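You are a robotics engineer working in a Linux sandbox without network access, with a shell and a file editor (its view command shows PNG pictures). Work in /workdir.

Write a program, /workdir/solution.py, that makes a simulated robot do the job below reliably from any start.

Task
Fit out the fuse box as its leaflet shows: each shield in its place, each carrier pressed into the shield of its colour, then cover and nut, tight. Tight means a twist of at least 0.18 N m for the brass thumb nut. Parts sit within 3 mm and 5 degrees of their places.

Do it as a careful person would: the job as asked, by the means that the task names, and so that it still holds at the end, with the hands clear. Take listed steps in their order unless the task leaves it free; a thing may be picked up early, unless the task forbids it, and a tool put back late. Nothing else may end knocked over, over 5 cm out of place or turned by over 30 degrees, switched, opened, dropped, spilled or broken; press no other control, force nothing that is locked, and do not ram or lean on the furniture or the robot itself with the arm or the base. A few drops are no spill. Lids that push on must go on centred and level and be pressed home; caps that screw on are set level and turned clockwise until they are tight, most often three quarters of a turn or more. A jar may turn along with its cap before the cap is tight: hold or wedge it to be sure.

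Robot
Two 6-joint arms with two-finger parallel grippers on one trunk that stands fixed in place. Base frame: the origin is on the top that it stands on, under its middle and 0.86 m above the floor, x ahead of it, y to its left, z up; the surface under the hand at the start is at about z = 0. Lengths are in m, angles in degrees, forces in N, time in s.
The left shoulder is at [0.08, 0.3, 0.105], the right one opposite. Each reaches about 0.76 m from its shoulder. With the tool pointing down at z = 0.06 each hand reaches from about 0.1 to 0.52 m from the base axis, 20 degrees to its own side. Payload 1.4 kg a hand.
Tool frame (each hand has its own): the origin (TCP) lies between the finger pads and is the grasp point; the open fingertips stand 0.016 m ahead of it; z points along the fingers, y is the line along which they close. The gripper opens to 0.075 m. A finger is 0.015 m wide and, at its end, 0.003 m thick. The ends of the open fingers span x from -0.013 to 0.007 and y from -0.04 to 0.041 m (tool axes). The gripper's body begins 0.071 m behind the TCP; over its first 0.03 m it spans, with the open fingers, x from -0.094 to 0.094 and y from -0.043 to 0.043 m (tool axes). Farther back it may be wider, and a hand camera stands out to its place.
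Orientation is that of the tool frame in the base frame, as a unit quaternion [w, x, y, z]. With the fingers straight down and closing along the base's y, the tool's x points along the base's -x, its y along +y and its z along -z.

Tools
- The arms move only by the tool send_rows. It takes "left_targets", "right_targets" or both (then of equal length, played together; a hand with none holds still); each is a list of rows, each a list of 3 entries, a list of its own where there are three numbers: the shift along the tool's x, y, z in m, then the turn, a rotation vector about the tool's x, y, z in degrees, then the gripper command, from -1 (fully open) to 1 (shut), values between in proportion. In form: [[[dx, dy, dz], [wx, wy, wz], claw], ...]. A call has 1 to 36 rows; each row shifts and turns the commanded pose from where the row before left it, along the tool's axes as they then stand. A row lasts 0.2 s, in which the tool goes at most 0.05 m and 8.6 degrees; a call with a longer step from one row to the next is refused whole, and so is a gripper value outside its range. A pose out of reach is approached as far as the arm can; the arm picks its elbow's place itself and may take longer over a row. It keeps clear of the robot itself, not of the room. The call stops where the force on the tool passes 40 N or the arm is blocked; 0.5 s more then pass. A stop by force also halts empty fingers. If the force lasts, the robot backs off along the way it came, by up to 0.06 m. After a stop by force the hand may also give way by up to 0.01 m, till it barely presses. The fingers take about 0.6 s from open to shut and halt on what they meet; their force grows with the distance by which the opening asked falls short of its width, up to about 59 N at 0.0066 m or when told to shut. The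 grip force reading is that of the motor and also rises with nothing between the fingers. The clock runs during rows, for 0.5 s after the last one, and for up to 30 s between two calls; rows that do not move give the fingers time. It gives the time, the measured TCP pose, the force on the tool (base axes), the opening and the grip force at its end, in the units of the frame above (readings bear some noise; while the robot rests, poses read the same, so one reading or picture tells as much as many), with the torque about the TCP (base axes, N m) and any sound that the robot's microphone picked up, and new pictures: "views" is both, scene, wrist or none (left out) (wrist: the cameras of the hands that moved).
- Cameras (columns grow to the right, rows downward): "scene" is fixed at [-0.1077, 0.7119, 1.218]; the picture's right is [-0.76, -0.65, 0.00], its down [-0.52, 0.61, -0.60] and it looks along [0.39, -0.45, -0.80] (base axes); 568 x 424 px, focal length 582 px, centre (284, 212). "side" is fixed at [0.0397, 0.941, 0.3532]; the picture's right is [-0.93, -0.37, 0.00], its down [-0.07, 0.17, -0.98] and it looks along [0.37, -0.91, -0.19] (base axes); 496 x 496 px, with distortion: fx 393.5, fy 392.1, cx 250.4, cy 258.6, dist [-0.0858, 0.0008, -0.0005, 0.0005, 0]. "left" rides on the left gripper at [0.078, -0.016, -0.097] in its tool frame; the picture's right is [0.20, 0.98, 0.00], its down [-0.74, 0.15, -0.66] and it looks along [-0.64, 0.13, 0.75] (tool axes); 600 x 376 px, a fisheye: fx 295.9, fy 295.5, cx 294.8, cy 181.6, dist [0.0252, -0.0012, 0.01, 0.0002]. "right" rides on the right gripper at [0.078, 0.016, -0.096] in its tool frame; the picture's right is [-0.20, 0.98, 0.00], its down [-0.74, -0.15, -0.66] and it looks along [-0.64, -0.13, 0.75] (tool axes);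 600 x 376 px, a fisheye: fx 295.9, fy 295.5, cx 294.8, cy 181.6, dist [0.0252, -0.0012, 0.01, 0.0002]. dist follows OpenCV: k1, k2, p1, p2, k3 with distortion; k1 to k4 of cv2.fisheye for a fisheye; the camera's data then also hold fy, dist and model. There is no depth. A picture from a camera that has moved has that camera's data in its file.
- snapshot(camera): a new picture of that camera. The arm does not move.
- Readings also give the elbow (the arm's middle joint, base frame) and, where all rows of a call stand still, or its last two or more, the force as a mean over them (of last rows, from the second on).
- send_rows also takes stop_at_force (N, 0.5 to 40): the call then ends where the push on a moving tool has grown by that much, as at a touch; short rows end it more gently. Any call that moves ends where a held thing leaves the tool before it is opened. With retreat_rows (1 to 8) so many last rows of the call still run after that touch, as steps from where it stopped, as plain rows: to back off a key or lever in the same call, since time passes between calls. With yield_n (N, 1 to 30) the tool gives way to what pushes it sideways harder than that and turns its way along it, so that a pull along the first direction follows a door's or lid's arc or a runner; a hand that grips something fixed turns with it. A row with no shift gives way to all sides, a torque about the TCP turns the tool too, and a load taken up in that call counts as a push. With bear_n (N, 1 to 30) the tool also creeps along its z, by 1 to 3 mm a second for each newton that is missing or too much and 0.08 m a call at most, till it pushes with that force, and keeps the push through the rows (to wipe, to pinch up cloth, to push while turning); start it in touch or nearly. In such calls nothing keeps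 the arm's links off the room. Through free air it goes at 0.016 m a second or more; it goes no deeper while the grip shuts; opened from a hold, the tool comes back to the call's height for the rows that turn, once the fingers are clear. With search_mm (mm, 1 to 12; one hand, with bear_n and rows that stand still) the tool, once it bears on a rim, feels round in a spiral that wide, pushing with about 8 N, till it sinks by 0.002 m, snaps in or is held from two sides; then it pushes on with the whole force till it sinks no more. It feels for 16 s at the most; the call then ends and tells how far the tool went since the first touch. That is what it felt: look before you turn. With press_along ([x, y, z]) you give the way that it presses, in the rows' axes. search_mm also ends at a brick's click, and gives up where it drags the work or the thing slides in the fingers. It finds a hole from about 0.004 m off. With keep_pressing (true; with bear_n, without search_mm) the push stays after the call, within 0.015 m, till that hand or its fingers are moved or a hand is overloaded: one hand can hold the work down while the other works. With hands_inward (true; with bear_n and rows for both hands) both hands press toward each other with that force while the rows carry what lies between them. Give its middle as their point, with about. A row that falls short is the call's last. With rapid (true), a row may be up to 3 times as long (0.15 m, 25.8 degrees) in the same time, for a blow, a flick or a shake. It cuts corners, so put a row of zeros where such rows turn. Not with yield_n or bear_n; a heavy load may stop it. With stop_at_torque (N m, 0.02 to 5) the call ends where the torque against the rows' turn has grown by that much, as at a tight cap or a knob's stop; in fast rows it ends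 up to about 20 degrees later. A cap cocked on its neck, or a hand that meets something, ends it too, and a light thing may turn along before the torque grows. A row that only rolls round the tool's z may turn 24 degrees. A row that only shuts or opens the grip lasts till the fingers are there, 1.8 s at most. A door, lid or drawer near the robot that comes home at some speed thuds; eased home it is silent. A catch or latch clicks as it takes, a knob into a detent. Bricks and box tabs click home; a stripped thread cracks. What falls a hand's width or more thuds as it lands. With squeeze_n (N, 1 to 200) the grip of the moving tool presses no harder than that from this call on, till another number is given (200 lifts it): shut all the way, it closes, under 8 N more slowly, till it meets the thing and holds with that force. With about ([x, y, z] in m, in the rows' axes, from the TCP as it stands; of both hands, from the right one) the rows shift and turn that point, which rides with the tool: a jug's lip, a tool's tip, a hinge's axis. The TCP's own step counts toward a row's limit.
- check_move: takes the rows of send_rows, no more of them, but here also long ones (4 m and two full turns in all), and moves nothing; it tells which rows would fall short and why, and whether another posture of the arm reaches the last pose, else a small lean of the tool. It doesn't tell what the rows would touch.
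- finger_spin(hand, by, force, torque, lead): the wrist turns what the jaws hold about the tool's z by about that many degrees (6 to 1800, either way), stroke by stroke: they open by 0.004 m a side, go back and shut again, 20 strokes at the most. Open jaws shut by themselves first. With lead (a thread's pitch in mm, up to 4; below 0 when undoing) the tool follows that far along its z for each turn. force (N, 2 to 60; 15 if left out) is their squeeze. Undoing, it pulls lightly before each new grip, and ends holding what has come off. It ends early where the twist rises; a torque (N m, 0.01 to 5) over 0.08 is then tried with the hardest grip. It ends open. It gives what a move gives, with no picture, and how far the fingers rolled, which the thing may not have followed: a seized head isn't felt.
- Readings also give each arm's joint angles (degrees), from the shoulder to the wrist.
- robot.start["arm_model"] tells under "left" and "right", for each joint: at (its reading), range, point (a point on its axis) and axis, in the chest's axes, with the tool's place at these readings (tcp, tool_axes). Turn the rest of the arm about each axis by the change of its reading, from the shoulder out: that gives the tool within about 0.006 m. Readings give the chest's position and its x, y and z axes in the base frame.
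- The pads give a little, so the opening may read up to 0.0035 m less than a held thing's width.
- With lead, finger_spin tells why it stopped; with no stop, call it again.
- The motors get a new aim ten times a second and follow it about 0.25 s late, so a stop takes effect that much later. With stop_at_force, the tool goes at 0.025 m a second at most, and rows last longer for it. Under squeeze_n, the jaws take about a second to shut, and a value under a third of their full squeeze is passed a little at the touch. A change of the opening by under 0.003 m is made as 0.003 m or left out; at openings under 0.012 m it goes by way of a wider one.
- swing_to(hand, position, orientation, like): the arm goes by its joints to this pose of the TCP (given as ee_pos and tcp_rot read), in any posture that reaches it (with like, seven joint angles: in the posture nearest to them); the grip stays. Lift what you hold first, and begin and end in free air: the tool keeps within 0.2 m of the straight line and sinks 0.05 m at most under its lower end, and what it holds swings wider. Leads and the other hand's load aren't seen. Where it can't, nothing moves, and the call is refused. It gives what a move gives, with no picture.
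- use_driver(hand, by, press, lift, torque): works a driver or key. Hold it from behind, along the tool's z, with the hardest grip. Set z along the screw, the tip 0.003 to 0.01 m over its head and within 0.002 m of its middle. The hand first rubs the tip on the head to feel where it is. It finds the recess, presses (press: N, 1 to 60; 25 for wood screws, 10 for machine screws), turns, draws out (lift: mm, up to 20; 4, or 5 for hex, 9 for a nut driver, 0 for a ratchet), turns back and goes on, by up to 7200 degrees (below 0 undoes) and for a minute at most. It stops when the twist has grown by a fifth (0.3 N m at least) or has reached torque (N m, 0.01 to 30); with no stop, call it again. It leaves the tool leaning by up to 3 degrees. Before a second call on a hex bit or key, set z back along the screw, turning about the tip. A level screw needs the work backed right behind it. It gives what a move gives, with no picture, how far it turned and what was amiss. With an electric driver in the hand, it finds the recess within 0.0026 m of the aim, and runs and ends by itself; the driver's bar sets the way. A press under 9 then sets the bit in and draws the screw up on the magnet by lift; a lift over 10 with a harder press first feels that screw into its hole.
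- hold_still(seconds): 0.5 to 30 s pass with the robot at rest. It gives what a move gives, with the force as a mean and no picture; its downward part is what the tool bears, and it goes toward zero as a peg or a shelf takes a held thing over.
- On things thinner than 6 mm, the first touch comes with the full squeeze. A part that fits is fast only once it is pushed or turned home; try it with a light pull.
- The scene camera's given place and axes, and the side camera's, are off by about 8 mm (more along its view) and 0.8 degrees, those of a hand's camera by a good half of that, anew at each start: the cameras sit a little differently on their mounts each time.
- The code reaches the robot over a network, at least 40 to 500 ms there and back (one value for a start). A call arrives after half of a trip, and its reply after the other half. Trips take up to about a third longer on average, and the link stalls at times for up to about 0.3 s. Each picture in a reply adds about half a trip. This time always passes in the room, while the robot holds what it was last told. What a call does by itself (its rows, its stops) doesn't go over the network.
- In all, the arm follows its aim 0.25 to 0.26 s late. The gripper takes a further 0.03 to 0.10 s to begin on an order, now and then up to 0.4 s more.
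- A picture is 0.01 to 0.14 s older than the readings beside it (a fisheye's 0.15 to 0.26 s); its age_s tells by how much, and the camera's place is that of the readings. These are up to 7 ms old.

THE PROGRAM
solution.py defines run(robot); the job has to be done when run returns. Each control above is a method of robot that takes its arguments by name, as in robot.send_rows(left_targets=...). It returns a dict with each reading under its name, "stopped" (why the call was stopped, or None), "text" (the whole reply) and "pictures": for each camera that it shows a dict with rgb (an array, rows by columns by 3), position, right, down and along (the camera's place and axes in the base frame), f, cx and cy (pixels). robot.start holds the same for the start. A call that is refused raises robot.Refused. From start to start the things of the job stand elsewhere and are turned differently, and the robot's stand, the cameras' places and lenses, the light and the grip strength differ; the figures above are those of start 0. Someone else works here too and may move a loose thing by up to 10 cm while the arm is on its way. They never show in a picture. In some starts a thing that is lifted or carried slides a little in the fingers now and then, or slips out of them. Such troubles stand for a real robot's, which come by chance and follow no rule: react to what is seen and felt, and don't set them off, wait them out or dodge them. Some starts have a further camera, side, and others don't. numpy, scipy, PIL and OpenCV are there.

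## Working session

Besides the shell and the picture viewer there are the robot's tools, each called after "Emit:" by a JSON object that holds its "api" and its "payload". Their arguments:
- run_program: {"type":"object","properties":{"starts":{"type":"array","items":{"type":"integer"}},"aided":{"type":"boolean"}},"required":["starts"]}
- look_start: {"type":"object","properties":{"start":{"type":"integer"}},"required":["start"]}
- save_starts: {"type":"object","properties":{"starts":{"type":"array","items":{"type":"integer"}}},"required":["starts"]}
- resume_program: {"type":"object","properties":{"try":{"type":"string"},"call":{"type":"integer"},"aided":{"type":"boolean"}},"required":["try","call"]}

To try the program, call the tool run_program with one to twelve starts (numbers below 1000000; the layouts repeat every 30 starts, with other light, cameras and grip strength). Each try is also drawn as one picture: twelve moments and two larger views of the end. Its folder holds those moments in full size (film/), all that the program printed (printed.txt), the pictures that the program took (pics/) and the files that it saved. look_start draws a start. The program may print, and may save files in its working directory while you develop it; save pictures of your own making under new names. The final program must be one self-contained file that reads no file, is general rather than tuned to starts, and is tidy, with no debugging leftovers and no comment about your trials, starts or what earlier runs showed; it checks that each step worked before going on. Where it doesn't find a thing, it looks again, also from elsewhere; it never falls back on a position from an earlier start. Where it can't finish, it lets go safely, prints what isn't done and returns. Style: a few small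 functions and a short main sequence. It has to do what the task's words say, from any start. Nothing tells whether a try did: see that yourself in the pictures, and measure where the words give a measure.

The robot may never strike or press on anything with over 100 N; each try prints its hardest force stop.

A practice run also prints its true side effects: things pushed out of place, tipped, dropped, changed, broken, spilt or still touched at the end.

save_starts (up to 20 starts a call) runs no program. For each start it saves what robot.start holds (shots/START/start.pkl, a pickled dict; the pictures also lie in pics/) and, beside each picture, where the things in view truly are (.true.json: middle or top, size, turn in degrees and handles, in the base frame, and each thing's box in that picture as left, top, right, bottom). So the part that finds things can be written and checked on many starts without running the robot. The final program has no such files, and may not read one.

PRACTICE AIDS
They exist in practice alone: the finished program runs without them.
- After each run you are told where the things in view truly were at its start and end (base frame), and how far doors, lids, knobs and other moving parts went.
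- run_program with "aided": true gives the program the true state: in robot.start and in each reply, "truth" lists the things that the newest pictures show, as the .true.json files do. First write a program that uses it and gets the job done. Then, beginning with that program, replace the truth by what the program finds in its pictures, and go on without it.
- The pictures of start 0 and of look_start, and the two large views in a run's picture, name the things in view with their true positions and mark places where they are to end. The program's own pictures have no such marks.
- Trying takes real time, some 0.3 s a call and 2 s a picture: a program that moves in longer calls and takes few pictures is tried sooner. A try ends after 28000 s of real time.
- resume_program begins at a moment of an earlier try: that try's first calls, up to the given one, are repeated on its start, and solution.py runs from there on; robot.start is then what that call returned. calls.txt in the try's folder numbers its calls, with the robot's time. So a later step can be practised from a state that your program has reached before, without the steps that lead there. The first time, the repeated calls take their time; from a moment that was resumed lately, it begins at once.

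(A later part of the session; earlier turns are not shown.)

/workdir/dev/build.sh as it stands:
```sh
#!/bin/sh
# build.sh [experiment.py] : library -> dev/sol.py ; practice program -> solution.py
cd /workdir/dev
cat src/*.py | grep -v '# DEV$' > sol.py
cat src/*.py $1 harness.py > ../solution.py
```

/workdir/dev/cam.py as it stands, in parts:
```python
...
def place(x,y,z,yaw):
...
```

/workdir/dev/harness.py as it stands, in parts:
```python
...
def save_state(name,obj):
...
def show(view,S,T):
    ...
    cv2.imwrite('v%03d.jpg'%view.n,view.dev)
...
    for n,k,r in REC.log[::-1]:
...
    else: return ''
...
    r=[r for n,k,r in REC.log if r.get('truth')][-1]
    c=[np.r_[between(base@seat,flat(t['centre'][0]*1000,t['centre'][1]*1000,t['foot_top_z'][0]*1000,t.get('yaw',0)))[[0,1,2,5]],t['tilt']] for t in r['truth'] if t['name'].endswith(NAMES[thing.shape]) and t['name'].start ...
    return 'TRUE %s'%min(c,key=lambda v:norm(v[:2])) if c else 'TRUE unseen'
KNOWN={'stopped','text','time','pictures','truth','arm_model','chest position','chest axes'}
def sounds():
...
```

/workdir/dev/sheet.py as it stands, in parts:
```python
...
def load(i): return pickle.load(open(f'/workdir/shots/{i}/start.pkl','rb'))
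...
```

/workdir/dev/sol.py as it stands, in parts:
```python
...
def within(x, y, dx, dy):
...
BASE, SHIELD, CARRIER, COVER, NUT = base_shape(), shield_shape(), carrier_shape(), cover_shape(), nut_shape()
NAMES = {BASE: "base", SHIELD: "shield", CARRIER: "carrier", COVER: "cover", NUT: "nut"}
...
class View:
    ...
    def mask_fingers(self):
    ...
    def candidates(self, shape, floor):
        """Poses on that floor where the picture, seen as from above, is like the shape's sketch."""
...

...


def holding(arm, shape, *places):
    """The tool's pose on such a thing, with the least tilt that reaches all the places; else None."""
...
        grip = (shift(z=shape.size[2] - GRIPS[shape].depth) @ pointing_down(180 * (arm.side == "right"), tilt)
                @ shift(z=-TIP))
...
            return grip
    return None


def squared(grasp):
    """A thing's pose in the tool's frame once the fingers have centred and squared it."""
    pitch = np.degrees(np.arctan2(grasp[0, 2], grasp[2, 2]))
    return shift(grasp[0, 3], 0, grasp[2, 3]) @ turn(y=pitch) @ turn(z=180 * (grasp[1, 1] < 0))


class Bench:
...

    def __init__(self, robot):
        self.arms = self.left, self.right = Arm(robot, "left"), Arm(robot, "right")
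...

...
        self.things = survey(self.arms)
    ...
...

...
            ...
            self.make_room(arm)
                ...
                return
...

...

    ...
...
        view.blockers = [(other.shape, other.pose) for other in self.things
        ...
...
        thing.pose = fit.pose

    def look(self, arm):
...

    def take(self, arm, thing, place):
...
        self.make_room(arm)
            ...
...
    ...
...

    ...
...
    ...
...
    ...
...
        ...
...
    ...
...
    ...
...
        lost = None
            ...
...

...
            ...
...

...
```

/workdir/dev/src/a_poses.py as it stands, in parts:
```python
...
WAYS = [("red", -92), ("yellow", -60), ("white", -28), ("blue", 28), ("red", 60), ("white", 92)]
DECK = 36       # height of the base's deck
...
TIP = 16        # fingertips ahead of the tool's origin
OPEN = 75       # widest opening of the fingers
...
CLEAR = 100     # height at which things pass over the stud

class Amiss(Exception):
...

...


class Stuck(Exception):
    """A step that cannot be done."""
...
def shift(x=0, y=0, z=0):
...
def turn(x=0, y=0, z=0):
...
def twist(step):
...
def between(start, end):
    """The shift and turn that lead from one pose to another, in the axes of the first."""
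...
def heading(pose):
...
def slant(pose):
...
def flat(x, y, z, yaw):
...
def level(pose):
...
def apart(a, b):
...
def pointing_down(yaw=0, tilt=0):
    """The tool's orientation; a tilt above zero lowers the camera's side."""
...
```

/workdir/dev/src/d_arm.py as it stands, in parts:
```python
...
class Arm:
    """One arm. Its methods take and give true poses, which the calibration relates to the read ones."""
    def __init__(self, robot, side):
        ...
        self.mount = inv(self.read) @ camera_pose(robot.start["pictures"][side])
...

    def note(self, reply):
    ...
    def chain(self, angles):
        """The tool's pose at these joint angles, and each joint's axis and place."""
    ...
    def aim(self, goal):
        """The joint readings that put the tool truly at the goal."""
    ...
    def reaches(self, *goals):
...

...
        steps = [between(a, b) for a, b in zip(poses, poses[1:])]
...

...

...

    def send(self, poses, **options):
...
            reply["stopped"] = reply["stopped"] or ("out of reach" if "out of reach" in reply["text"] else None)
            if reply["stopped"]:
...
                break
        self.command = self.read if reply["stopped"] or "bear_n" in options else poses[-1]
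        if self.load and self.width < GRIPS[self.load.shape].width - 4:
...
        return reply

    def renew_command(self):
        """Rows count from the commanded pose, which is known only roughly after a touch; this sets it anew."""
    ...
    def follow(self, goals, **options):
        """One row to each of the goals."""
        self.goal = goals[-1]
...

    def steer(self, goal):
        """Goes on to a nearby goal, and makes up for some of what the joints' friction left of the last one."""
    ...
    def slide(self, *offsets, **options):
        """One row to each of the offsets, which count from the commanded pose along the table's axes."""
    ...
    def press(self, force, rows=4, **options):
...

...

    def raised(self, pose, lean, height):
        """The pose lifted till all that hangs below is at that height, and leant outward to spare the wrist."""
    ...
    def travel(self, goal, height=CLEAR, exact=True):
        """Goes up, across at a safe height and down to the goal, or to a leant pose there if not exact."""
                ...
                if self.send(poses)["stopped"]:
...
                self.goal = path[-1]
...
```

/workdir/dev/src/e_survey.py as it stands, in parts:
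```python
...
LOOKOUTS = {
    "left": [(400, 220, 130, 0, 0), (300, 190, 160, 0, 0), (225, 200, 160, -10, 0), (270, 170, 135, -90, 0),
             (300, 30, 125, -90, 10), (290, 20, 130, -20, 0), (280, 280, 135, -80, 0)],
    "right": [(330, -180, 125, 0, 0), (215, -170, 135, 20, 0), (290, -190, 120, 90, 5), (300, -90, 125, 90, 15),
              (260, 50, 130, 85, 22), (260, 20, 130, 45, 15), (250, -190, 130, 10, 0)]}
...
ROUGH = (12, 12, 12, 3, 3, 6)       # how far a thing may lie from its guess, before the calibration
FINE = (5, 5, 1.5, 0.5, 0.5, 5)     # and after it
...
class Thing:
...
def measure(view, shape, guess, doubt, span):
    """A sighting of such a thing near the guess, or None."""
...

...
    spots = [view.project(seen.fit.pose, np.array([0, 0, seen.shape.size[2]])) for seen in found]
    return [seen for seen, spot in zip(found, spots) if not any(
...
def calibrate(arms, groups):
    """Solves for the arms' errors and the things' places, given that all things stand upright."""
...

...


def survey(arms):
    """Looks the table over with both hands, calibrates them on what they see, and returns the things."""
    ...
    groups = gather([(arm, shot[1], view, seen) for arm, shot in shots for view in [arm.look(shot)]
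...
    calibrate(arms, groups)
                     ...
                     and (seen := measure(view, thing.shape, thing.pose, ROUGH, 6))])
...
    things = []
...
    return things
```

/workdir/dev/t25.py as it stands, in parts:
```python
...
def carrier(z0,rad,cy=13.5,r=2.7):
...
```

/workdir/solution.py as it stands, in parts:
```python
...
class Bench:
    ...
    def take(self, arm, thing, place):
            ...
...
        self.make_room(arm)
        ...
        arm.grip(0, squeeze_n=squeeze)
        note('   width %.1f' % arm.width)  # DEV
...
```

```bash
cd /workdir
cd dev; python3 - <<'E'
p='src/a_poses.py';s=open(p).read()
s=s.replace('''    """A step that went wrong and is worth another try."""
''','''    """A step that went wrong and is worth another try; lost is a thing to look for first."""

    def __init__(self, message, lost=None):
        super().__init__(message)
        self.lost = lost
''')
s=s.replace('''CLEAR = 100 ''','''SEATED = -9     # height over the deck of a carrier's blade tips when it is home
TIGHT = 0.35    # twist in N m that the nut gets
CLEAR = 100 ''')
open(p,'w').write(s)

p='src/d_arm.py';s=open(p).read()
old=s[s.index('    def send(self'):s.index('    def renew_command')]
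s=s.replace(old,'''    def rows(self, poses):
        steps = [between(a, b) for a, b in zip(poses, poses[1:])]
        rows = [[(step[:3] / 1000).tolist(), step[3:].tolist(), 1 - 2 * self.opening / OPEN] for step in steps]
        return {self.side + "_targets": rows}

    def commands(self, goals):
        return [self.command] + [self.chain(self.aim(goal))[0] for goal in goals]

    def clears(self, goals):
        """Whether the hand could pass through the goals without meeting the robot itself."""
        return self.reaches(*goals) and "fall short" not in self.robot.check_move(**self.rows(self.commands(goals)))["text"]

    def send(self, poses, **options):
        for first in range(0, len(poses) - 1, 36):
            reply = self.note(self.robot.send_rows(**self.rows(poses[first:first + 37]), **options))
            reply["stopped"] = reply["stopped"] or ("out of reach" if "out of reach" in reply["text"] else None)
            if reply["stopped"]:
                note('STOPPED', self.side, reply["stopped"][:100], self.width, self.force)  # DEV
                break
        self.command = self.read if reply["stopped"] or "bear_n" in options else poses[-1]
        if self.load and self.width < GRIPS[self.load.shape].width - 4:
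            lost, self.load = self.load, None
            lost.pose = self.pose() @ self.grasp
            raise Amiss(f"the {lost} is no longer in the {self.side} hand", lost)
        return reply

''')
s=s.replace('''        return self.send([self.command] + [self.chain(self.aim(goal))[0] for goal in goals], **options)''','''        return self.send(self.commands(goals), **options)''')
s=s.replace('''    def raised(self''','''    def rise(self, height):
        self.slide(*[(0, 0, up) for up in height * np.array([0.12, 0.3, 0.6, 1])])
        self.renew_command()

    def raised(self''')
s=s.replace('''raise Stuck(f"the {self.side} arm was stopped on its way")''','''raise Amiss(f"the {self.side} arm was stopped on its way")''')
open(p,'w').write(s)

p='src/e_survey.py';s=open(p).read()
old=s[s.index('def sightings('):s.index('    spots = [view.project')]
s=s.replace(old,'''def sightings(view, kinds):
    """The things of these shapes and floors in a view; of two that claim the same spot, the better fit stays."""
    found = [seen for shape, floor in kinds for guess in view.candidates(shape, floor)
             if (seen := measure(view, shape, guess, ROUGH, 18 if shape in (BASE, COVER) else 4))]
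''')
s=s.replace("for seen in sightings(view, ROUGH)])","for seen in sightings(view, [(shape, shape.floor) for shape in NAMES])])")
old=s[s.index('    groups = {thing: group for thing, group in groups.items() if sum'):]
s=s.replace(old,'''    evidence = {thing: sum(seen.fit.score - 0.47 for *_, seen in group) for thing, group in groups.items()}
    things = []
    for thing in sorted(groups, key=evidence.get, reverse=True):
        if evidence[thing] > 0.25 and is_wanted(thing, things):
            things.append(thing)
        else: note('dropped', thing, thing.pose[:3, 3], '%.2f' % evidence[thing])  # DEV
    calibrate(arms, {thing: groups[thing] for thing in things})
    for thing in things: note('found', thing, thing.pose[:3, 3], '%.0f %.2f' % (heading(thing.pose), evidence[thing]))  # DEV
    return things
''')
s=s.replace('''def survey(arms):''','''def is_wanted(thing, others):
    """Whether the leaflet has room for one more such thing, and none of the others stands in its place."""
    count = max(1, [colour for colour, _ in WAYS].count(thing.colour))
    return sum(str(other) == str(thing) for other in others) < count and not any(
        within(*(inv(other.pose) @ thing.pose)[:2, 3], *other.shape.size[:2]) for other in others)


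def survey(arms):''')
open(p,'w').write(s)
E
cat > src/f_steps.py <<'E'
# ---------------------------------------------------------------- taking and setting down

Grip = namedtuple("Grip", "depth width margin squeeze")
GRIPS = {SHIELD: Grip(6.5, 46, 7, 25), CARRIER: Grip(15, 44, 7, 50), COVER: Grip(22, 59, 16, 20),
         NUT: Grip(9, 25, 11, 20)}
PARKING = {"left": shift(240, 340, 320) @ pointing_down(0, 50), "right": shift(240, -250, 320) @ pointing_down(0, 50)}
HELD = (2, 0.3, 2, 0.2, 1.5, 0.2)   # how far a held thing may lie from its guess
NEAR = (3, 3, 1.5, 0.7, 0.7, 2)     # and one that was measured before


def facing(arm, shape, pose):
    """The pose set level, and the round nut turned as suits the arm."""
    return flat(*pose[:3, 3], {"left": -90, "right": 165}[arm.side] if shape is NUT else heading(pose))


def holding(arm, shape, *places):
    """The tool's pose on such a thing, with the least tilt that reaches all the places; else None."""
    tilts = range(0, 26 if shape is CARRIER else 16, 2)
    if shape is NUT and arm.side == "right":        # it lies near the shoulder, so the hand leans away from that
        tilts = range(-15, 16, 5)
    for tilt in tilts:
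        grip = (shift(z=shape.size[2] - GRIPS[shape].depth) @ pointing_down(180 * (arm.side == "right"), tilt)
                @ shift(z=-TIP))
        if all(arm.reaches(shift(z=up) @ facing(arm, shape, place) @ grip) for place in places for up in (0, 34)):
            return grip
    return None


def squared(grasp):
    """A thing's pose in the tool's frame once the fingers have centred and squared it."""
    pitch = np.degrees(np.arctan2(grasp[0, 2], grasp[2, 2]))
    return shift(grasp[0, 3], 0, grasp[2, 3]) @ turn(y=pitch) @ turn(z=180 * (grasp[1, 1] < 0))


class Bench:
    """The two arms, what is known of the things, and the handling that all steps share."""

    def __init__(self, robot):
        self.arms = self.left, self.right = Arm(robot, "left"), Arm(robot, "right")
        self.things, self.spots, self.claimed = [], [], []
        self.base = None

    def look_round(self):
        self.things = survey(self.arms)
        self.spots = [thing.pose for thing in self.things if thing.shape is SHIELD]
        self.base = self.claim(BASE)

    def claim(self, shape, colour=""):
        """Such a thing that no step has had yet, the one nearest to the left shoulder."""
        free = [thing for thing in self.things
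                if (thing.shape, thing.colour) == (shape, colour) and thing not in self.claimed]
        if not free:
            free = [Thing(shape, colour, shift(280, 200 if shape in (BASE, COVER) else -150))]
            self.find(free[0])
            self.things += free
        self.claimed.append(min(free, key=lambda thing: apart(thing.pose, shift(*self.left.points[0]))))
        return self.claimed[-1]

    def find(self, thing):
        """Looks for a thing from over its last place, then from all the lookouts, then from beside them."""
        outlooks = [(arm, shift(x + 30 * k, y, z + 15 * k) @ pointing_down(yaw - 20 * k, tilt)) for k in (0, 1)
                    for arm, (x, y, z, yaw, tilt) in sorted(
                        ((arm, lookout) for arm in self.arms for lookout in LOOKOUTS[arm.side]),
                        key=lambda pair: apart(shift(*pair[1][:2]), thing.pose))]
        arm = self.left if thing.pose[1, 3] > -110 else self.right
        above = flat(*thing.pose[:2, 3], 135, -50 if arm is self.left else 10) @ pointing_down()
        for arm, pose in [(arm, above)] + outlooks:
            self.make_room(arm)
            try:
                arm.travel(pose, exact=False)
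            except Stuck:
                continue
            found = [seen.fit.pose for seen in sightings(
                self.look(arm), [(thing.shape, floor) for floor in {thing.shape.floor, DECK, DECK + 45}])
                if seen.colour == thing.colour and seen.fit.score > 0.52 and not any(
                    other is not thing and other.shape is thing.shape and apart(other.pose, seen.fit.pose) < 15
                    for other in self.things)]
            note('find', thing, arm.side, [p[:3, 3] for p in found])  # DEV
            if found:
                self.shift_with(thing, level(min(found, key=lambda pose: apart(pose, thing.pose))))
                return
        raise Stuck(f"the {thing} is nowhere to be seen")

    def shift_with(self, thing, pose):
        """Notes a thing's new place, and that of the parts on it if it is the base."""
        move = pose @ inv(thing.pose)
        parts = [other for other in self.things if thing.shape is BASE and other.pose[2, 3] > 20
                 and within(*(inv(thing.pose) @ other.pose)[:2, 3], 110, 10)]
        for other in {thing, *parts}:
            other.pose = move @ other.pose

    def make_room(self, arm):
        for other in self.arms:
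            if other is not arm and apart(other.pose(), PARKING[other.side]) > 15:
                other.travel(PARKING[other.side], exact=False)

    def refit(self, view, thing, doubt, span=0, least=0.4):
        """Measures a thing anew where it is expected to stand."""
        view.blockers = [(other.shape, other.pose) for other in self.things
                         if other is not thing and apart(other.pose, thing.pose) < 170]
        fit = view.fit(thing.shape, level(thing.pose), doubt, span, (-2, 0, 2))
        note('   ', thing, '%.2f' % fit.score, fit.count, between(thing.pose, fit.pose))  # DEV
        show(view, thing.shape, fit.pose)  # DEV
        if fit.score < least:
            raise Amiss(f"the {thing} is not where it should be", thing)
        thing.pose = fit.pose

    def look(self, arm):
        """A view through the hand's camera; it also tells how a held thing lies in the fingers now."""
        view, thing = arm.look(), arm.load
        if thing:
            guess = arm.pose() @ squared(arm.grasp)
            fits = [view.fit(thing.shape, guess, HELD)]
            if fits[0].score < 0.42:
                fits += [view.fit(thing.shape, arm.pose() @ twist((x, 0, z, 0, pitch, 0)) @ squared(arm.grasp), HELD)
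                         for x in (-4, 0, 4) for z in (0, 3, 6, 9) for pitch in (-12, -6, 0, 6, 12)]
            fit = max(fits, key=lambda fit: fit.score + 0.05 * (fit is fits[0]))
            note('    held', thing, '%.2f' % fit.score, len(fits), between(guess, fit.pose))  # DEV
            show(view, thing.shape, fit.pose)  # DEV
            thing.pose, arm.grasp = fit.pose, inv(arm.pose()) @ fit.pose
            view.mask_fingers()
        return view

    def take(self, arm, thing, place):
        """Grips the thing in a way that also reaches the place."""
        grip, (depth, width, margin, squeeze) = holding(arm, thing.shape, thing.pose, place), GRIPS[thing.shape]
        if grip is None:
            raise Stuck(f"the {thing} is out of reach")
        note('take', thing, arm.side, 'tilt %.0f' % np.degrees(np.arcsin(abs(grip[0, 2]))), thing.pose[:3, 3])  # DEV
        self.make_room(arm)
        thing.pose, arm.opening = facing(arm, thing.shape, thing.pose), width + margin
        arm.travel(shift(z=depth + 18) @ thing.pose @ grip)
        for span, heights in (12, (depth + 12, depth + 7)), (0, (depth + 3, depth / 2, 0)):
            self.refit(self.look(arm), thing, FINE, span)
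            for height in heights:
                arm.steer(shift(z=height) @ level(thing.pose) @ grip)
        arm.grip(0, squeeze_n=squeeze)
        note('   width %.1f' % arm.width)  # DEV
        if abs(arm.width - width) > 3.5:
            arm.grip(width + margin)
            raise Amiss(f"the fingers did not close well on the {thing}", thing)
        arm.load, arm.grasp, arm.source = thing, inv(arm.pose()) @ thing.pose, thing.pose

    def line_up(self, arm, anchor, seat, rim):
        """Brings the held thing straight over its seat on the anchor, to just above the rim that it has to pass."""
        arm.rise(30)
        arm.travel(level(anchor.pose) @ seat @ shift(z=rim + 18) @ inv(arm.grasp))
        for span, least, heights in (12, 0.42, (13, 8)), (0, 0.3, (4.5, 2)):
            self.refit(self.look(arm), anchor, NEAR, span, least)
            note('   rel', between(anchor.pose @ seat, arm.load.pose), true_rel(arm.load, anchor, seat))  # DEV
            for height in heights:
                self.lower(arm, anchor.pose @ seat, rim + height)

    def lower(self, arm, place, height):
        arm.steer(place @ shift(z=height) @ inv(arm.grasp))

    def check_sunk(self, arm, place, height):
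        """Raises Amiss unless the held thing has come down to that height over its place."""
        note('   down', between(place, arm.pose() @ arm.grasp), arm.force, sounds())  # DEV
        if between(place, arm.pose() @ arm.grasp)[2] > height:
            raise Amiss(f"the {arm.load} is caught on an edge")

    def let_go(self, arm):
        thing, arm.load = arm.load, None
        thing.pose = arm.pose() @ arm.grasp
        arm.grip(GRIPS[thing.shape].width + GRIPS[thing.shape].margin)
        arm.rise(25)

    def set_down(self, arm, place):
        """Sets the held thing on a bare place."""
        arm.rise(30)
        arm.travel(shift(z=18) @ place @ inv(arm.grasp))
        self.look(arm)
        for height in (10, 4):
            self.lower(arm, place, height)
        arm.press(2)
        self.let_go(arm)

    def plug(self, arm, shield):
        """Puts the held carrier's blades into the shield."""
        self.line_up(arm, shield, np.eye(4), 12)
        self.lower(arm, shield.pose, 3)
        self.check_sunk(arm, shield.pose, 7)

    def pass_on(self, thing):
        """The right hand leaves the thing within the left one's reach: a carrier in the last way, else in the tray."""
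        arm = self.right
        if thing.shape is CARRIER:
            shield = max((other for other in self.things if other.shape is SHIELD),
                         key=lambda other: (inv(self.base.pose) @ other.pose)[0, 3])
            if not arm.load:
                self.take(arm, thing, shield.pose)
            self.plug(arm, shield)
            rest = -2 if thing.colour == shield.colour else SEATED      # only its own colour meets the clip
            self.lower(arm, shield.pose, rest + 2)
            self.let_go(arm)
            thing.pose = shield.pose @ shift(z=rest)
            return
        spots = [facing(arm, thing.shape, spot) for spot in self.spots
                 if all(apart(spot, other.pose) > 45 for other in self.things)
                 and all(holding(hand, thing.shape, spot) is not None for hand in self.arms)]
        if not spots:
            raise Stuck(f"there is no free spot to hand the {thing} over")
        spot = min(spots, key=lambda spot: spot[0, 3])
        if not arm.load:
            self.take(arm, thing, spot)
        self.set_down(arm, spot)

    def fetch(self, thing, place):
        """Gets the thing into the left hand."""
        if not self.left.load:
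            if self.right.load or holding(self.left, thing.shape, thing.pose, place) is None:
                self.pass_on(thing)
            self.take(self.left, thing, place)

    def persist(self, step, *things):
        """Runs a step till it works, and looks again for whatever goes missing in it."""
        lost = None
        for _ in range(8):
            try:
                if lost:
                    self.find(lost)
                return step(self, *things)
            except Amiss as trouble:
                print(f"Trying again: {trouble}.")
                note('AMISS', trouble)  # DEV
                lost = trouble.lost or lost
        raise Stuck(f"the {things[0]} would not go into its place")

    def withdraw(self):
        for arm in self.arms:
            try:
                if arm.load:
                    self.set_down(arm, arm.source)
                arm.travel(PARKING[arm.side], exact=False)
            except (Amiss, Stuck) as trouble:
                print(f"While withdrawing: {trouble}.")


E
cat > src/g_job.py <<'E'
# ---------------------------------------------------------------- the steps of the leaflet

def is_at(thing, place, height):
    return apart(thing.pose, place) < 4.5 and between(place, thing.pose)[2] < height


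def check_seated(bench, thing, seat, most):
    """Looks whether a thing that was just let go sits level in its seat on the base."""
    view = bench.look(bench.left)
    bench.refit(view, thing, (3, 3, 3, 3, 3, 3), 8, 0.3)
    bench.refit(view, bench.base, NEAR, 0, 0.3)
    offset = inv(bench.base.pose @ seat) @ thing.pose
    note('PLACED', thing, between(np.eye(4), offset), true_rel(thing, bench.base, seat))  # DEV
    if slant(offset) > 3 or not is_at(thing, bench.base.pose @ seat, most):
        raise Amiss(f"the {thing} does not sit in its place")


def fit_shield(bench, shield, x):
    arm, base, seat = bench.left, bench.base, shift(x=x)
    bench.fetch(shield, base.pose @ seat)
    bench.line_up(arm, base, seat, 4)
    bench.lower(arm, base.pose @ seat, 0)
    arm.press(3)
    bench.check_sunk(arm, base.pose @ seat, 2.8)
    bench.let_go(arm)
    check_seated(bench, shield, seat, 3)


def fit_carrier(bench, carrier, shield):
    arm = bench.left
    bench.fetch(carrier, shield.pose)
    if not is_at(carrier, shield.pose, 4):          # one that is in its clip would lift the base if pulled
        bench.plug(arm, shield)
    for force in (27, 32):
        reply = arm.slide(*[(0, 0, -down) for down in np.arange(2, 36, 1.5)], stop_at_force=force)
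        snapped = bool(reply.get("heard"))
        note('   pushed', between(shield.pose, arm.pose() @ arm.grasp), arm.force, reply.get("heard"))  # DEV
        if snapped:
            break
    bench.let_go(arm)
    carrier.pose = shield.pose @ shift(z=SEATED + 2)
    bench.refit(bench.look(arm), carrier, (1, 1, 4, 1, 1, 1), 0, 0.2)
    note('PLACED', carrier, between(shield.pose, carrier.pose), true_rel(carrier, shield, np.eye(4)))  # DEV
    if not is_at(carrier, shield.pose, SEATED + (4.5 if snapped else 2)):
        raise Amiss(f"the {carrier} is not home")


def fit_cover(bench, cover):
    arm, base, seat = bench.left, bench.base, np.eye(4)
    if not arm.load:                                # the cover will hide the stud, so it is measured first
        bench.make_room(arm)
        arm.opening = OPEN
        arm.travel(level(base.pose) @ shift(z=82) @ pointing_down())
        bench.refit(bench.look(arm), base, NEAR, 12)
    bench.fetch(cover, base.pose)
    bench.line_up(arm, base, seat, 38)
    for height in (34, 28, 23, 19, 15, 12, 3):
        bench.lower(arm, base.pose, height)
        bench.check_sunk(arm, base.pose, height + 4)
    arm.press(4)
    bench.check_sunk(arm, base.pose, 2.5)
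    bench.let_go(arm)
    check_seated(bench, cover, seat, 2.5)


def start_nut(bench, nut):
    """Sets the nut on the stud and turns it till a light pull shows that the thread has taken it."""
    arm, base, seat = bench.left, bench.base, shift(z=COVER.size[2])
    bench.fetch(nut, base.pose @ seat)
    bench.line_up(arm, base, seat, 7.5)
    bench.lower(arm, base.pose @ seat, 6)
    arm.press(3)
    arm.renew_command()
    note('   set', between(base.pose @ seat, arm.pose() @ arm.grasp), arm.force)  # DEV
    arm.follow([base.pose @ seat @ flat(0, 0, 5.5, -yaw) @ inv(arm.grasp) for yaw in range(5, 41, 5)])
    before = arm.pose()[2, 3]
    arm.slide((0, 0, 4), (0, 0, 8))
    note('   pull', arm.pose()[2, 3] - before, arm.force)  # DEV
    if arm.pose()[2, 3] - before > 5.5 and arm.force[2] > -4:
        raise Amiss("the thread has not taken the nut")
    arm.slide((0, 0, -4), (0, 0, -7))
    arm.load, nut.pose = None, base.pose @ seat @ shift(z=6.5)


def fit_nut(bench, nut):
    """Runs the nut down stroke by stroke, then tightens it slowly with a firm grip."""
    arm, seat = bench.left, level(bench.base.pose) @ shift(z=COVER.size[2])
    opening = GRIPS[NUT].width + GRIPS[NUT].margin
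    if arm.load or not is_at(nut, seat, 10):
        start_nut(bench, nut)
        seat = level(bench.base.pose) @ shift(z=COVER.size[2])

    def arc(first, last, step):
        tool = shift(z=max(0, between(seat, nut.pose)[2]) / 2 + 5) @ pointing_down() @ shift(z=-TIP)
        return [seat @ turn(z=yaw) @ tool for yaw in np.linspace(first, last, int(abs(first - last) / step) + 2)]

    def yaw_now():
        return heading(inv(seat) @ arm.pose() @ pointing_down())

    arm.grip(opening)
    if apart(arm.pose(), seat) > 8:
        arm.travel(arc(0, 0, 1)[0])
    first = next((yaw for yaw in (135, 105, 75) if arm.clears(arc(yaw_now(), yaw + 8, 15))), 45)
    last = next((yaw for yaw in (-45, -30, -15) if arm.clears(arc(yaw_now(), yaw - 8, 15))), 0)
    note('   strokes', first, last)  # DEV
    near_end = False
    for _ in range(3400 // (first - last)):
        arm.follow(arc(yaw_now(), first, 20), rapid=True)
        arm.steer(arm.goal)
        bench.refit(bench.look(arm), nut, (1, 1, 3, 0.5, 0.5, 1), 0, 0.25)
        arm.grip(0, squeeze_n=50 if near_end else 30)
        if abs(arm.width - GRIPS[NUT].width) > 3.5:
            arm.grip(opening)
            raise Amiss("the fingers did not close well on the nut", nut)
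        reply = arm.follow(arc(first, last, 3 if near_end else 15), rapid=not near_end,
                           stop_at_torque=TIGHT if near_end else 0.2)
        resists = "torque" in (reply["stopped"] or "")
        note('   stroke', between(seat, nut.pose)[:3], resists, near_end, reply["left_moment"], reply.get("heard"), true_rel(nut, bench.base, shift(z=44.5)))  # DEV
        arm.grip(opening)
        if resists:
            arm.renew_command()
        if resists and near_end and is_at(nut, seat, 2.5):
            arm.rise(30)
            return
        near_end = resists
    raise Stuck("the nut does not come tight")


def run(robot):
    bench = Bench(robot)
    to_do = [f"{part} {way}" for part in ("shield", "carrier") for way in range(1, 7)] + ["cover", "nut"]
    try:
        bench.look_round()
        save_state('survey', bench)  # DEV
        shields = []
        for way, (colour, x) in enumerate(WAYS, 1):
            shields.append(bench.claim(SHIELD, colour))
            bench.persist(fit_shield, shields[-1], x)
            to_do.remove(f"shield {way}")
        save_state('shields', bench)  # DEV
        for way in (3, 2, 1, 5, 4, 6):      # no carrier on the camera's side of the next one, where that can be helped
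            bench.persist(fit_carrier, bench.claim(CARRIER, WAYS[way - 1][0]), shields[way - 1])
            to_do.remove(f"carrier {way}")
        save_state('carriers', bench)  # DEV
        for name, shape, step in ("cover", COVER, fit_cover), ("nut", NUT, fit_nut):
            bench.persist(step, bench.claim(shape))
            to_do.remove(name)
            save_state(name, bench)  # DEV
    except (Amiss, Stuck, robot.Refused) as trouble:
        print(f"Stopped: {trouble}.")
    bench.withdraw()
    print("Not done: " + ", ".join(to_do) + "." if to_do else "The fuse box is fitted out.")
E
python3 - <<'E'
s=open('harness.py').read()
a=s.index('def true_rel(');b=s.index('KNOWN=')
s=s[:a]+'''def true_rel(thing,anchor,seat):
    for n,k,r in REC.log[::-1]:
        t=[t for t in r.get('truth',[]) if t['name'].endswith('base')]
        if t: base=flat(t[0]['centre'][0]*1000,t[0]['centre'][1]*1000,36,t[0]['yaw'])@shift(y=13.4);break
    else: return ''
    if anchor.shape is SHIELD: seat=shift(x=min((x for _,x in WAYS),key=lambda x:apart(base@shift(x=x),anchor.pose)))
    r=[r for n,k,r in REC.log if r.get('truth')][-1]
    c=[np.r_[between(base@seat,flat(t['centre'][0]*1000,t['centre'][1]*1000,t['foot_top_z'][0]*1000,t.get('yaw',0)))[[0,1,2,5]],t['tilt']] for t in r['truth'] if t['name'].endswith(NAMES[thing.shape]) and t['name'].startswith(thing.colour)]
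    return 'TRUE %s'%min(c,key=lambda v:norm(v[:2])) if c else 'TRUE unseen'
'''+s[b:]
open('harness.py','w').write(s)
s=open('src/d_arm.py').read()
s=s.replace('''        self.load = None                # the thing held; self.grasp is its pose in the tool's frame
''','''        self.goal = self.pose()
        self.load = self.grasp = self.source = None     # the thing held, its pose in the tool's frame, where it stood
''')
open('src/d_arm.py','w').write(s)
E
./build.sh; python3 -m pyflakes sol.py 2>&1 | head; python3 -c "import sol"; wc -l sol.py
```

```text
python3.13: No module named pyflakes
1066 sol.py
```

```bash
cd /workdir/dev; python3 - <<'E'
p='src/f_steps.py';s=open(p).read()
s=s.replace('''                if lost:
                    self.find(lost)
''','''                if lost:
                    self.find(lost)
                    lost = None
''')
old=s[s.index('    def make_room'):s.index('    def refit')]
s=s.replace(old,'''    def go(self, arm, pose, exact=True):
        """Parks the other arm, and takes this one to the pose."""
        for other in self.arms:
            if other is not arm and apart(other.pose(), PARKING[other.side]) > 15:
                other.travel(PARKING[other.side], exact=False)
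        arm.travel(pose, exact=exact)

''')
s=s.replace('''            self.make_room(arm)
            try:
                arm.travel(pose, exact=False)''','''            try:
                self.go(arm, pose, exact=False)''')
s=s.replace('''        self.make_room(arm)
        thing.pose, arm.opening''','''        thing.pose, arm.opening''')
s=s.replace("arm.travel(shift(z=depth + 18)","self.go(arm, shift(z=depth + 18)")
s=s.replace("arm.travel(level(anchor.pose) @ seat","self.go(arm, level(anchor.pose) @ seat")
s=s.replace("arm.travel(shift(z=18) @ place","self.go(arm, shift(z=18) @ place")
s=s.replace("def line_up(self, arm, anchor, seat, rim):","def line_up(self, arm, anchor, seat, rim, doubt=NEAR):")
s=s.replace("self.refit(self.look(arm), anchor, NEAR, span, least)","self.refit(self.look(arm), anchor, doubt, span, least)")
s=s.replace('''# and one that was measured before
''','''# and one that was measured before
KNOWN = (0.5, 1, 0.5, 0.3, 0.3, 0.5)    # and one that was measured from nearly the same posture
''')
open(p,'w').write(s)
p='src/g_job.py';s=open(p).read()
s=s.replace('''        bench.make_room(arm)
        arm.opening = OPEN
        arm.travel(level''','''        arm.opening = OPEN
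        bench.go(arm, level''')
s=s.replace("        arm.travel(arc(0, 0, 1)[0])","        bench.go(arm, arc(0, 0, 1)[0])")
s=s.replace("bench.line_up(arm, base, seat, 38)","bench.line_up(arm, base, seat, 38, KNOWN)")
s=s.replace("bench.line_up(arm, base, seat, 7.5)","bench.line_up(arm, base, seat, 7.5, KNOWN)")
s=s.replace('snapped = bool(reply.get("heard"))','snapped = "snap" in str(reply.get("heard"))')
s=s.replace("if arm.pose()[2, 3] - before > 5.5 and arm.force[2] > -4:","if arm.force[2] > -4.5:").replace("    before = arm.pose()[2, 3]\n","    before = arm.pose()[2, 3]  # DEV\n")
open(p,'w').write(s)
s=open('harness.py').read().replace('KNOWN','SKIP');open('harness.py','w').write(s)
E
./build.sh; python3 -c "import sol"; grep -n make_room sol.py
```

```text
(no output)
```

Emit:
{"api": "run_program", "payload": {"starts": [1,3,4,19], "aided": true}}

```text
start 1: the program ran to its end; ended at 527 s after 354 calls; force stops 0; side effects: none; picture: runs/022_start1/film.png
truly, at the start (base frame, m): fuse box base middle [0.23, 0.192, 0.044], turned -84.0 degrees; red fuse shield middle [0.28, -0.063, 0.01], turned -90.0 degrees; yellow fuse shield middle [0.208, -0.008, 0.01], turned -90.0 degrees; white fuse shield middle [0.352, -0.063, 0.01], turned -90.0 degrees; blue fuse shield middle [0.352, -0.008, 0.01], turned -90.0 degrees; red fuse shield middle [0.208, -0.063, 0.01], turned -90.0 degrees; white fuse shield middle [0.28, -0.008, 0.01], turned -90.0 degrees; fuse box cover middle [0.415, 0.207, 0.023], turned -96.0 degrees; red fuse carrier middle [0.332, -0.175, 0.029], turned -86.0 degrees; yellow fuse carrier middle [0.416, -0.224, 0.029], turned -86.0 degrees; white fuse carrier middle [0.256, -0.235, 0.029], turned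 -86.0 degrees; blue fuse carrier middle [0.252, -0.18, 0.029], turned -86.0 degrees; red fuse carrier middle [0.412, -0.169, 0.029], turned -86.0 degrees; white fuse carrier middle [0.336, -0.23, 0.029], turned -86.0 degrees; brass thumb nut middle [0.197, -0.212, 0.011], turned -86.0 degrees; carrier tray middle [0.309, -0.204, 0.013], turned -86.0 degrees
truly, at the end (base frame, m): fuse box base middle [0.23, 0.192, 0.044], turned -84.0 degrees; red fuse shield middle [0.25, 0.134, 0.042], turned -84.0 degrees; yellow fuse shield middle [0.238, 0.253, 0.042], turned -84.0 degrees; white fuse shield middle [0.253, 0.101, 0.042], turned -84.0 degrees; blue fuse shield middle [0.246, 0.165, 0.042], turned -84.0 degrees; red fuse shield middle [0.234, 0.285, 0.042], turned -84.0 degrees; white fuse shield middle [0.241, 0.221, 0.042], turned -84.0 degrees; fuse box cover middle [0.415, 0.207, 0.023], turned -96.0 degrees; red fuse carrier middle [0.234, 0.285, 0.051], turned -84.0 degrees; yellow fuse carrier middle [0.238, 0.253, 0.051], turned -84.0 degrees; white fuse carrier middle [0.241, 0.221, 0.051], turned -84.0 degrees; blue fuse carrier middle [0.252, -0.18, 0.029], turned -86.0 degrees; red fuse carrier middle [0.25, 0.134, 0.051], turned -84.0 degrees; white fuse carrier middle [0.336, -0.23, 0.029], turned -86.0 degrees; brass thumb nut middle [0.197, -0.212, 0.011], turned -86.0 degrees; kitchen scale tare button middle [0.184, 0.385, 0.019], slid to -0.0 (shut 0.0, open 0.002)
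truly, parts that move: kitchen scale tare button slides from 0 (shut) to 2 (open) mm: -0 at the start, -0 to -0 on the way, -0 at the end
Trying again: the left arm was stopped on its way.
Trying again: the left arm was stopped on its way.
Trying again: the left arm was stopped on its way.
Trying again: the left arm was stopped on its way.
Trying again: the left arm was stopped on its way.
Trying again: the left arm was stopped on its way.
Trying again: the left arm was stopped on its way.
Trying again: the left arm was stopped on its way.
Stopped: the blue carrier would not go into its place.
Not done: carrier 4, carrier 6, cover, nut.
calls 355 cpu 53 real 707

start 3: the program ran to its end; ended at 255 s after 183 calls; force stops 0; side effects: none; picture: runs/022_start3/film.png
truly, at the start (base frame, m): fuse box base middle [0.237, 0.237, 0.044], turned -92.0 degrees; red fuse shield middle [0.28, -0.013, 0.01], turned -90.0 degrees; yellow fuse shield middle [0.208, 0.042, 0.01], turned -90.0 degrees; white fuse shield middle [0.352, -0.013, 0.01], turned -90.0 degrees; blue fuse shield middle [0.352, 0.042, 0.01], turned -90.0 degrees; red fuse shield middle [0.208, -0.013, 0.01], turned -90.0 degrees; white fuse shield middle [0.28, 0.042, 0.01], turned -90.0 degrees; fuse box cover middle [0.415, 0.253, 0.023], turned -85.0 degrees; red fuse carrier middle [0.315, -0.128, 0.029], turned -89.0 degrees; yellow fuse carrier middle [0.396, -0.181, 0.029], turned -89.0 degrees; white fuse carrier middle [0.236, -0.184, 0.029], turned -89.0 degrees; blue fuse carrier middle [0.235, -0.129, 0.029], turned -89.0 degrees; red fuse carrier middle [0.395, -0.126, 0.029], turned -89.0 degrees; white fuse carrier middle [0.316, -0.183, 0.029], turned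 -89.0 degrees; brass thumb nut middle [0.178, -0.158, 0.011], turned -89.0 degrees; carrier tray middle [0.29, -0.156, 0.013], turned -89.0 degrees
truly, at the end (base frame, m): fuse box base middle [0.237, 0.237, 0.044], turned -92.0 degrees; red fuse shield middle [0.249, 0.177, 0.042], turned -92.0 degrees; yellow fuse shield middle [0.252, 0.297, 0.042], turned -92.0 degrees; white fuse shield middle [0.248, 0.145, 0.042], turned -92.0 degrees; blue fuse shield middle [0.25, 0.209, 0.042], turned -91.0 degrees; red fuse shield middle [0.253, 0.329, 0.042], turned -91.0 degrees; white fuse shield middle [0.252, 0.265, 0.042], turned -92.0 degrees; fuse box cover middle [0.415, 0.253, 0.023], turned -85.0 degrees; red fuse carrier middle [0.315, -0.128, 0.029], turned -89.0 degrees; yellow fuse carrier middle [0.396, -0.181, 0.029], turned -89.0 degrees; white fuse carrier middle [0.236, -0.184, 0.029], turned -89.0 degrees; blue fuse carrier middle [0.235, -0.129, 0.029], turned -89.0 degrees; red fuse carrier middle [0.395, -0.126, 0.029], turned -89.0 degrees; white fuse carrier middle [0.316, -0.183, 0.029], turned -89.0 degrees; brass thumb nut middle [0.178, -0.158, 0.011], turned -89.0 degrees; kitchen scale tare button middle [0.184, 0.435, 0.019], slid to -0.0 (shut 0.0, open 0.002)
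truly, parts that move: kitchen scale tare button slides from 0 (shut) to 2 (open) mm: -0 at the start, -0 to -0 on the way, -0 at the end
Trying again: the left arm was stopped on its way.
Trying again: the left arm was stopped on its way.
Trying again: the left arm was stopped on its way.
Trying again: the left arm was stopped on its way.
Trying again: the left arm was stopped on its way.
Trying again: the left arm was stopped on its way.
Trying again: the left arm was stopped on its way.
Trying again: the left arm was stopped on its way.
Stopped: the white carrier would not go into its place.
Not done: carrier 1, carrier 2, carrier 3, carrier 4, carrier 5, carrier 6, cover, nut.
calls 184 cpu 49 real 346

start 4: the program ran to its end; ended at 693 s after 364 calls; force stops 0; side effects: none; picture: runs/022_start4/film.png
truly, at the start (base frame, m): fuse box base middle [0.312, 0.14, 0.044], turned -92.0 degrees; red fuse shield middle [0.33, -0.113, 0.01], turned -90.0 degrees; yellow fuse shield middle [0.258, -0.058, 0.01], turned -90.0 degrees; white fuse shield middle [0.402, -0.113, 0.01], turned -90.0 degrees; blue fuse shield middle [0.402, -0.058, 0.01], turned -90.0 degrees; red fuse shield middle [0.258, -0.113, 0.01], turned -90.0 degrees; white fuse shield middle [0.33, -0.058, 0.01], turned -90.0 degrees; fuse box cover middle [0.466, 0.164, 0.023], turned -82.0 degrees; red fuse carrier middle [0.332, -0.232, 0.029], turned -91.0 degrees; yellow fuse carrier middle [0.411, -0.288, 0.029], turned -91.0 degrees; white fuse carrier middle [0.251, -0.285, 0.029], turned -91.0 degrees; blue fuse carrier middle [0.252, -0.23, 0.029], turned -91.0 degrees; red fuse carrier middle [0.412, -0.233, 0.029], turned -91.0 degrees; white fuse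 carrier middle [0.331, -0.287, 0.029], turned -91.0 degrees; brass thumb nut middle [0.194, -0.257, 0.011], turned -91.0 degrees; carrier tray middle [0.306, -0.259, 0.013], turned -91.0 degrees
truly, at the end (base frame, m): fuse box base middle [0.312, 0.14, 0.044], turned -92.0 degrees; red fuse shield middle [0.322, 0.079, 0.042], turned -92.0 degrees; yellow fuse shield middle [0.327, 0.202, 0.044], turned -90.0 degrees; white fuse shield middle [0.322, 0.047, 0.042], turned -93.0 degrees; blue fuse shield middle [0.324, 0.112, 0.042], turned -92.0 degrees; red fuse shield middle [0.329, 0.232, 0.042], turned -93.0 degrees; white fuse shield middle [0.326, 0.167, 0.042], turned -93.0 degrees; fuse box cover middle [0.466, 0.164, 0.023], turned -82.0 degrees; red fuse carrier middle [0.332, -0.232, 0.029], turned -91.0 degrees; yellow fuse carrier middle [0.411, -0.288, 0.029], turned -91.0 degrees; white fuse carrier middle [0.326, 0.167, 0.051], turned -92.0 degrees; blue fuse carrier middle [0.252, -0.23, 0.029], turned -91.0 degrees; red fuse carrier middle [0.412, -0.233, 0.029], turned -91.0 degrees; white fuse carrier middle [0.331, -0.287, 0.029], turned -91.0 degrees; brass thumb nut middle [0.194, -0.257, 0.011], turned -91.0 degrees; kitchen scale tare button middle [0.234, 0.335, 0.019], slid to -0.0 (shut 0.0, open 0.002)
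truly, parts that move: kitchen scale tare button slides from 0 (shut) to 2 (open) mm: -0 at the start, -0 to -0 on the way, -0 at the end
Trying again: the yellow shield is not where it should be.
Stopped: the yellow shield is nowhere to be seen.
Not done: carrier 1, carrier 2, carrier 4, carrier 5, carrier 6, cover, nut.
calls 365 cpu 167 real 975

start 19: the program ran to its end; ended at 108 s after 39 calls; force stops 0; side effects: none; picture: runs/022_start19/film.png
truly, at the start (base frame, m): fuse box base middle [0.199, 0.139, 0.044], turned -83.0 degrees; red fuse shield middle [0.28, -0.113, 0.01], turned -90.0 degrees; yellow fuse shield middle [0.208, -0.058, 0.01], turned -90.0 degrees; white fuse shield middle [0.352, -0.113, 0.01], turned -90.0 degrees; blue fuse shield middle [0.352, -0.058, 0.01], turned -90.0 degrees; red fuse shield middle [0.208, -0.113, 0.01], turned -90.0 degrees; white fuse shield middle [0.28, -0.058, 0.01], turned -90.0 degrees; fuse box cover middle [0.395, 0.135, 0.023], turned -90.0 degrees; red fuse carrier middle [0.29, -0.223, 0.029], turned -89.0 degrees; yellow fuse carrier middle [0.371, -0.276, 0.029], turned -89.0 degrees; white fuse carrier middle [0.211, -0.28, 0.029], turned -89.0 degrees; blue fuse carrier middle [0.21, -0.225, 0.029], turned -89.0 degrees; red fuse carrier middle [0.37, -0.221, 0.029], turned -89.0 degrees; white fuse carrier middle [0.291, -0.278, 0.029], turned -89.0 degrees; brass thumb nut middle [0.153, -0.254, 0.011], turned -89.0 degrees; nail brush middle [0.47, 0.41, 0.018], turned 100.0 degrees
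truly, at the end (base frame, m): fuse box base middle [0.259, 0.131, 0.044], turned -87.0 degrees; red fuse shield middle [0.28, -0.113, 0.01], turned -90.0 degrees; yellow fuse shield middle [0.208, -0.058, 0.01], turned -90.0 degrees; white fuse shield middle [0.352, -0.113, 0.01], turned -90.0 degrees; blue fuse shield middle [0.352, -0.058, 0.01], turned -90.0 degrees; red fuse shield middle [0.208, -0.113, 0.01], turned -90.0 degrees; white fuse shield middle [0.28, -0.058, 0.01], turned -90.0 degrees; fuse box cover middle [0.395, 0.135, 0.023], turned -90.0 degrees; red fuse carrier middle [0.29, -0.223, 0.029], turned -89.0 degrees; yellow fuse carrier middle [0.371, -0.276, 0.029], turned -89.0 degrees; white fuse carrier middle [0.211, -0.28, 0.029], turned -89.0 degrees; blue fuse carrier middle [0.21, -0.225, 0.029], turned -89.0 degrees; red fuse carrier middle [0.37, -0.221, 0.029], turned -89.0 degrees; white fuse carrier middle [0.291, -0.278, 0.029], turned -89.0 degrees; brass thumb nut middle [0.153, -0.254, 0.011], turned -89.0 degrees; kitchen scale tare button middle [0.184, 0.335, 0.019], slid to -0.0 (shut 0.0, open 0.002)
truly, parts that move: peg jaw turns from 0 (shut) to 17 (open) degrees: -0 at the start, -0 to -0 on the way, -0 at the end; kitchen scale tare button slides from 0 (shut) to 2 (open) mm: -0 at the start, -0 to -0 on the way, -0 at the end
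Trying again: the left arm was stopped on its way.
Trying again: the left arm was stopped on its way.
Trying again: the left arm was stopped on its way.
Trying again: the left arm was stopped on its way.
Trying again: the left arm was stopped on its way.
Trying again: the left arm was stopped on its way.
Trying again: the left arm was stopped on its way.
Trying again: the left arm was stopped on its way.
Stopped: the red shield would not go into its place.
Not done: shield 1, shield 2, shield 3, shield 4, shield 5, shield 6, carrier 1, carrier 2, carrier 3, carrier 4, carrier 5, carrier 6, cover, nut.
calls 40 cpu 44 real 165
```

```bash
cd /workdir/runs; for s in 1 3 19; do echo == $s; grep -B4 -m1 STOPPED.*reach 022_start$s/notes.txt | cut -c1-200; done; echo; grep -A26 -m1 "take yellow shield" 022_start4/notes.txt | grep -v gap| cut -c1-170; grep -B3 -A8 AMISS 022_start4/notes.txt | cut -c1-170; python3 - <<'E'
import pickle
for s in (1,3,19):
    L=pickle.load(open(f'022_start{s}/log.pkl','rb'))
    for i,(n,k,r) in enumerate(L):
        if 'out of reach' in r['text'] and i:
            print(s,i,[l for l in r['text'].split('\n') if 'reach' in l],r['left_ee_pos'],r['left_joint angles'],r['right_ee_pos'],len(k.get('left_targets',[])));break
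E
```

```text
== 1
[340]    pushed [ 0.1 -0.6 -9.5  0.5 -0.7  0.3] [ 0.3 -2.3 15.6] snap
[344]     red carrier 0.65 60 [ 0.2 -0.5 -1.3  0.4  0.4  0.1]
[344] PLACED red carrier [ 0.2 -0.5 -8.3  0.4  0.4  0.1] TRUE [-0.2  0.4 -9.   0.   0. ]
[344] take blue carrier left tilt 18 [ 238.2 -182.6    5. ]
[345] STOPPED left out of reach 51.1 [-0.6  3.1 -0.8]
== 3
[173]     base 0.80 87 [ 0.6 -0.7  0.2 -0.1  0.  -0.1]
[173] PLACED white shield [-0.6  0.7 -0.2 -0.1  0.7 -0.1] TRUE [-0.4  0.8  0.   0.   0. ]
[173] state shields after call 173
[173] take white carrier left tilt 16 [ 233.6 -177.8    5. ]
[174] STOPPED left out of reach 52.6 [-1.5  1.7 -1.2]
== 19
[28] found white carrier [ 196.9 -283.     5. ] -89 0.49
[28] found yellow carrier [ 358.5 -278.3    5. ] -89 0.33
[28] state survey after call 28
[28] take red shield left tilt 0 [ 193.9 -112.9    4. ]
[30] STOPPED left out of reach 52.8 [-0.9  2.8 -1.4]

[53] take yellow shield left tilt 0 [264.2 -60.4   4. ]
[55]     yellow shield 0.52 73 [-2.5 -0.8  0.7 -0.1 -0.1 -0.3]
[58]     yellow shield 0.54 78 [ 0.  -0.1  1.  -0.1 -0.  -0.4]
[62]    width 45.6
[66]     held yellow shield 0.55 1 [ 0.3  0.  -0.8 -0.  -0.4  0. ]
[66]     base 0.61 233 [ 0.1 -0.4 -0.   0.1 -0.1  0.1]
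[66]    rel [-0.7  1.5 21.5 -0.  -0.3  0.1] TRUE [-1.6  1.5 22.   0.   1. ]
[69]     held yellow shield 0.56 1 [ 0.1  0.  -0.  -0.  -0.4  0. ]
[69]     base 0.64 217 [ 1.2 -0.2  0.2 -0.2  0.1 -0.2]
[69]    rel [-0.6 -0.3 11.3 -0.  -0.6 -0. ] TRUE [-1.5 -0.5 12.   0.   1. ]
[73]    down [ 0.5 -0.3 -1.3  0.2 -0.2 -0. ] [ 0.1 -0.7  5.5] []
[77]     yellow shield 0.80 59 [-1.5 -0.1  0.4 -0.6  0.9  0.2]
[77]     base 0.61 266 [-1.4 -0.1  0.2  0.3  0.   0.1]
[77] PLACED yellow shield [ 0.3 -0.1 -1.1 -0.6  0.6  0.1] TRUE [-0.5 -0.5  0.   0.   0. ]
[77] take white shield left tilt 2 [336.7 -60.1   4. ]
[79]     white shield 0.66 73 [-1.4 -1.2  0.4  0.  -0.  -0.1]
[282]    width 44.9
[286]     held yellow carrier 0.41 61 [ 8.4 -0.3 -5.   0.1 -6.6  0. ]
[286]     yellow shield 0.26 50 [-4.5 -1.3 -1.1  0.3 -0.6  0.2]
[286] AMISS the yellow shield is not where it should be
[288]     held yellow carrier 0.31 61 [ 0.1 -0.3  0.1  0.1 -0.1  0. ]
[288] find yellow shield left []
[290]     held yellow carrier 0.30 61 [ 0.1 -0.3  0.1  0.1 -0.2 -0. ]
[290] find yellow shield left []
[292]     held yellow carrier 0.30 61 [-0.3 -0.3  0.2  0.1  0.1 -0. ]
[292] find yellow shield left []
[294]     held yellow carrier 0.31 61 [ 0.  -0.3 -0.1  0.1  0.1 -0. ]
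[294] find yellow shield left []
1 345 ['left hand out of reach, approached as far as the arm can: row 10 (row 10: the arm would meet the other arm; short by 0.009 m and 1.0 degrees)'] [0.2468, -0.1345, 0.1205] [66.2, 37.8, 0.0, 55.1, 67.0, 83.9, -17.5] [0.2511, -0.2418, 0.33] 14
3 174 ['left hand out of reach, approached as far as the arm can: row 11 (row 11: the arm would meet the other arm; short by 0.033 m and 2.0 degrees)'] [0.2245, -0.131, 0.1252] [69.1, 33.8, 0.0, 60.6, 64.9, 85.5, -16.9] [0.2363, -0.2549, 0.3181] 15
19 30 ['left hand out of reach, approached as far as the arm can: row 14 (row 14: the arm would meet the other arm; short by 0.029 m and 1.0 degrees)'] [0.2065, -0.0904, 0.1235] [71.0, 33.6, 0.0, 60.4, 75.6, 89.4, -18.1] [0.246, -0.2444, 0.33] 18
```

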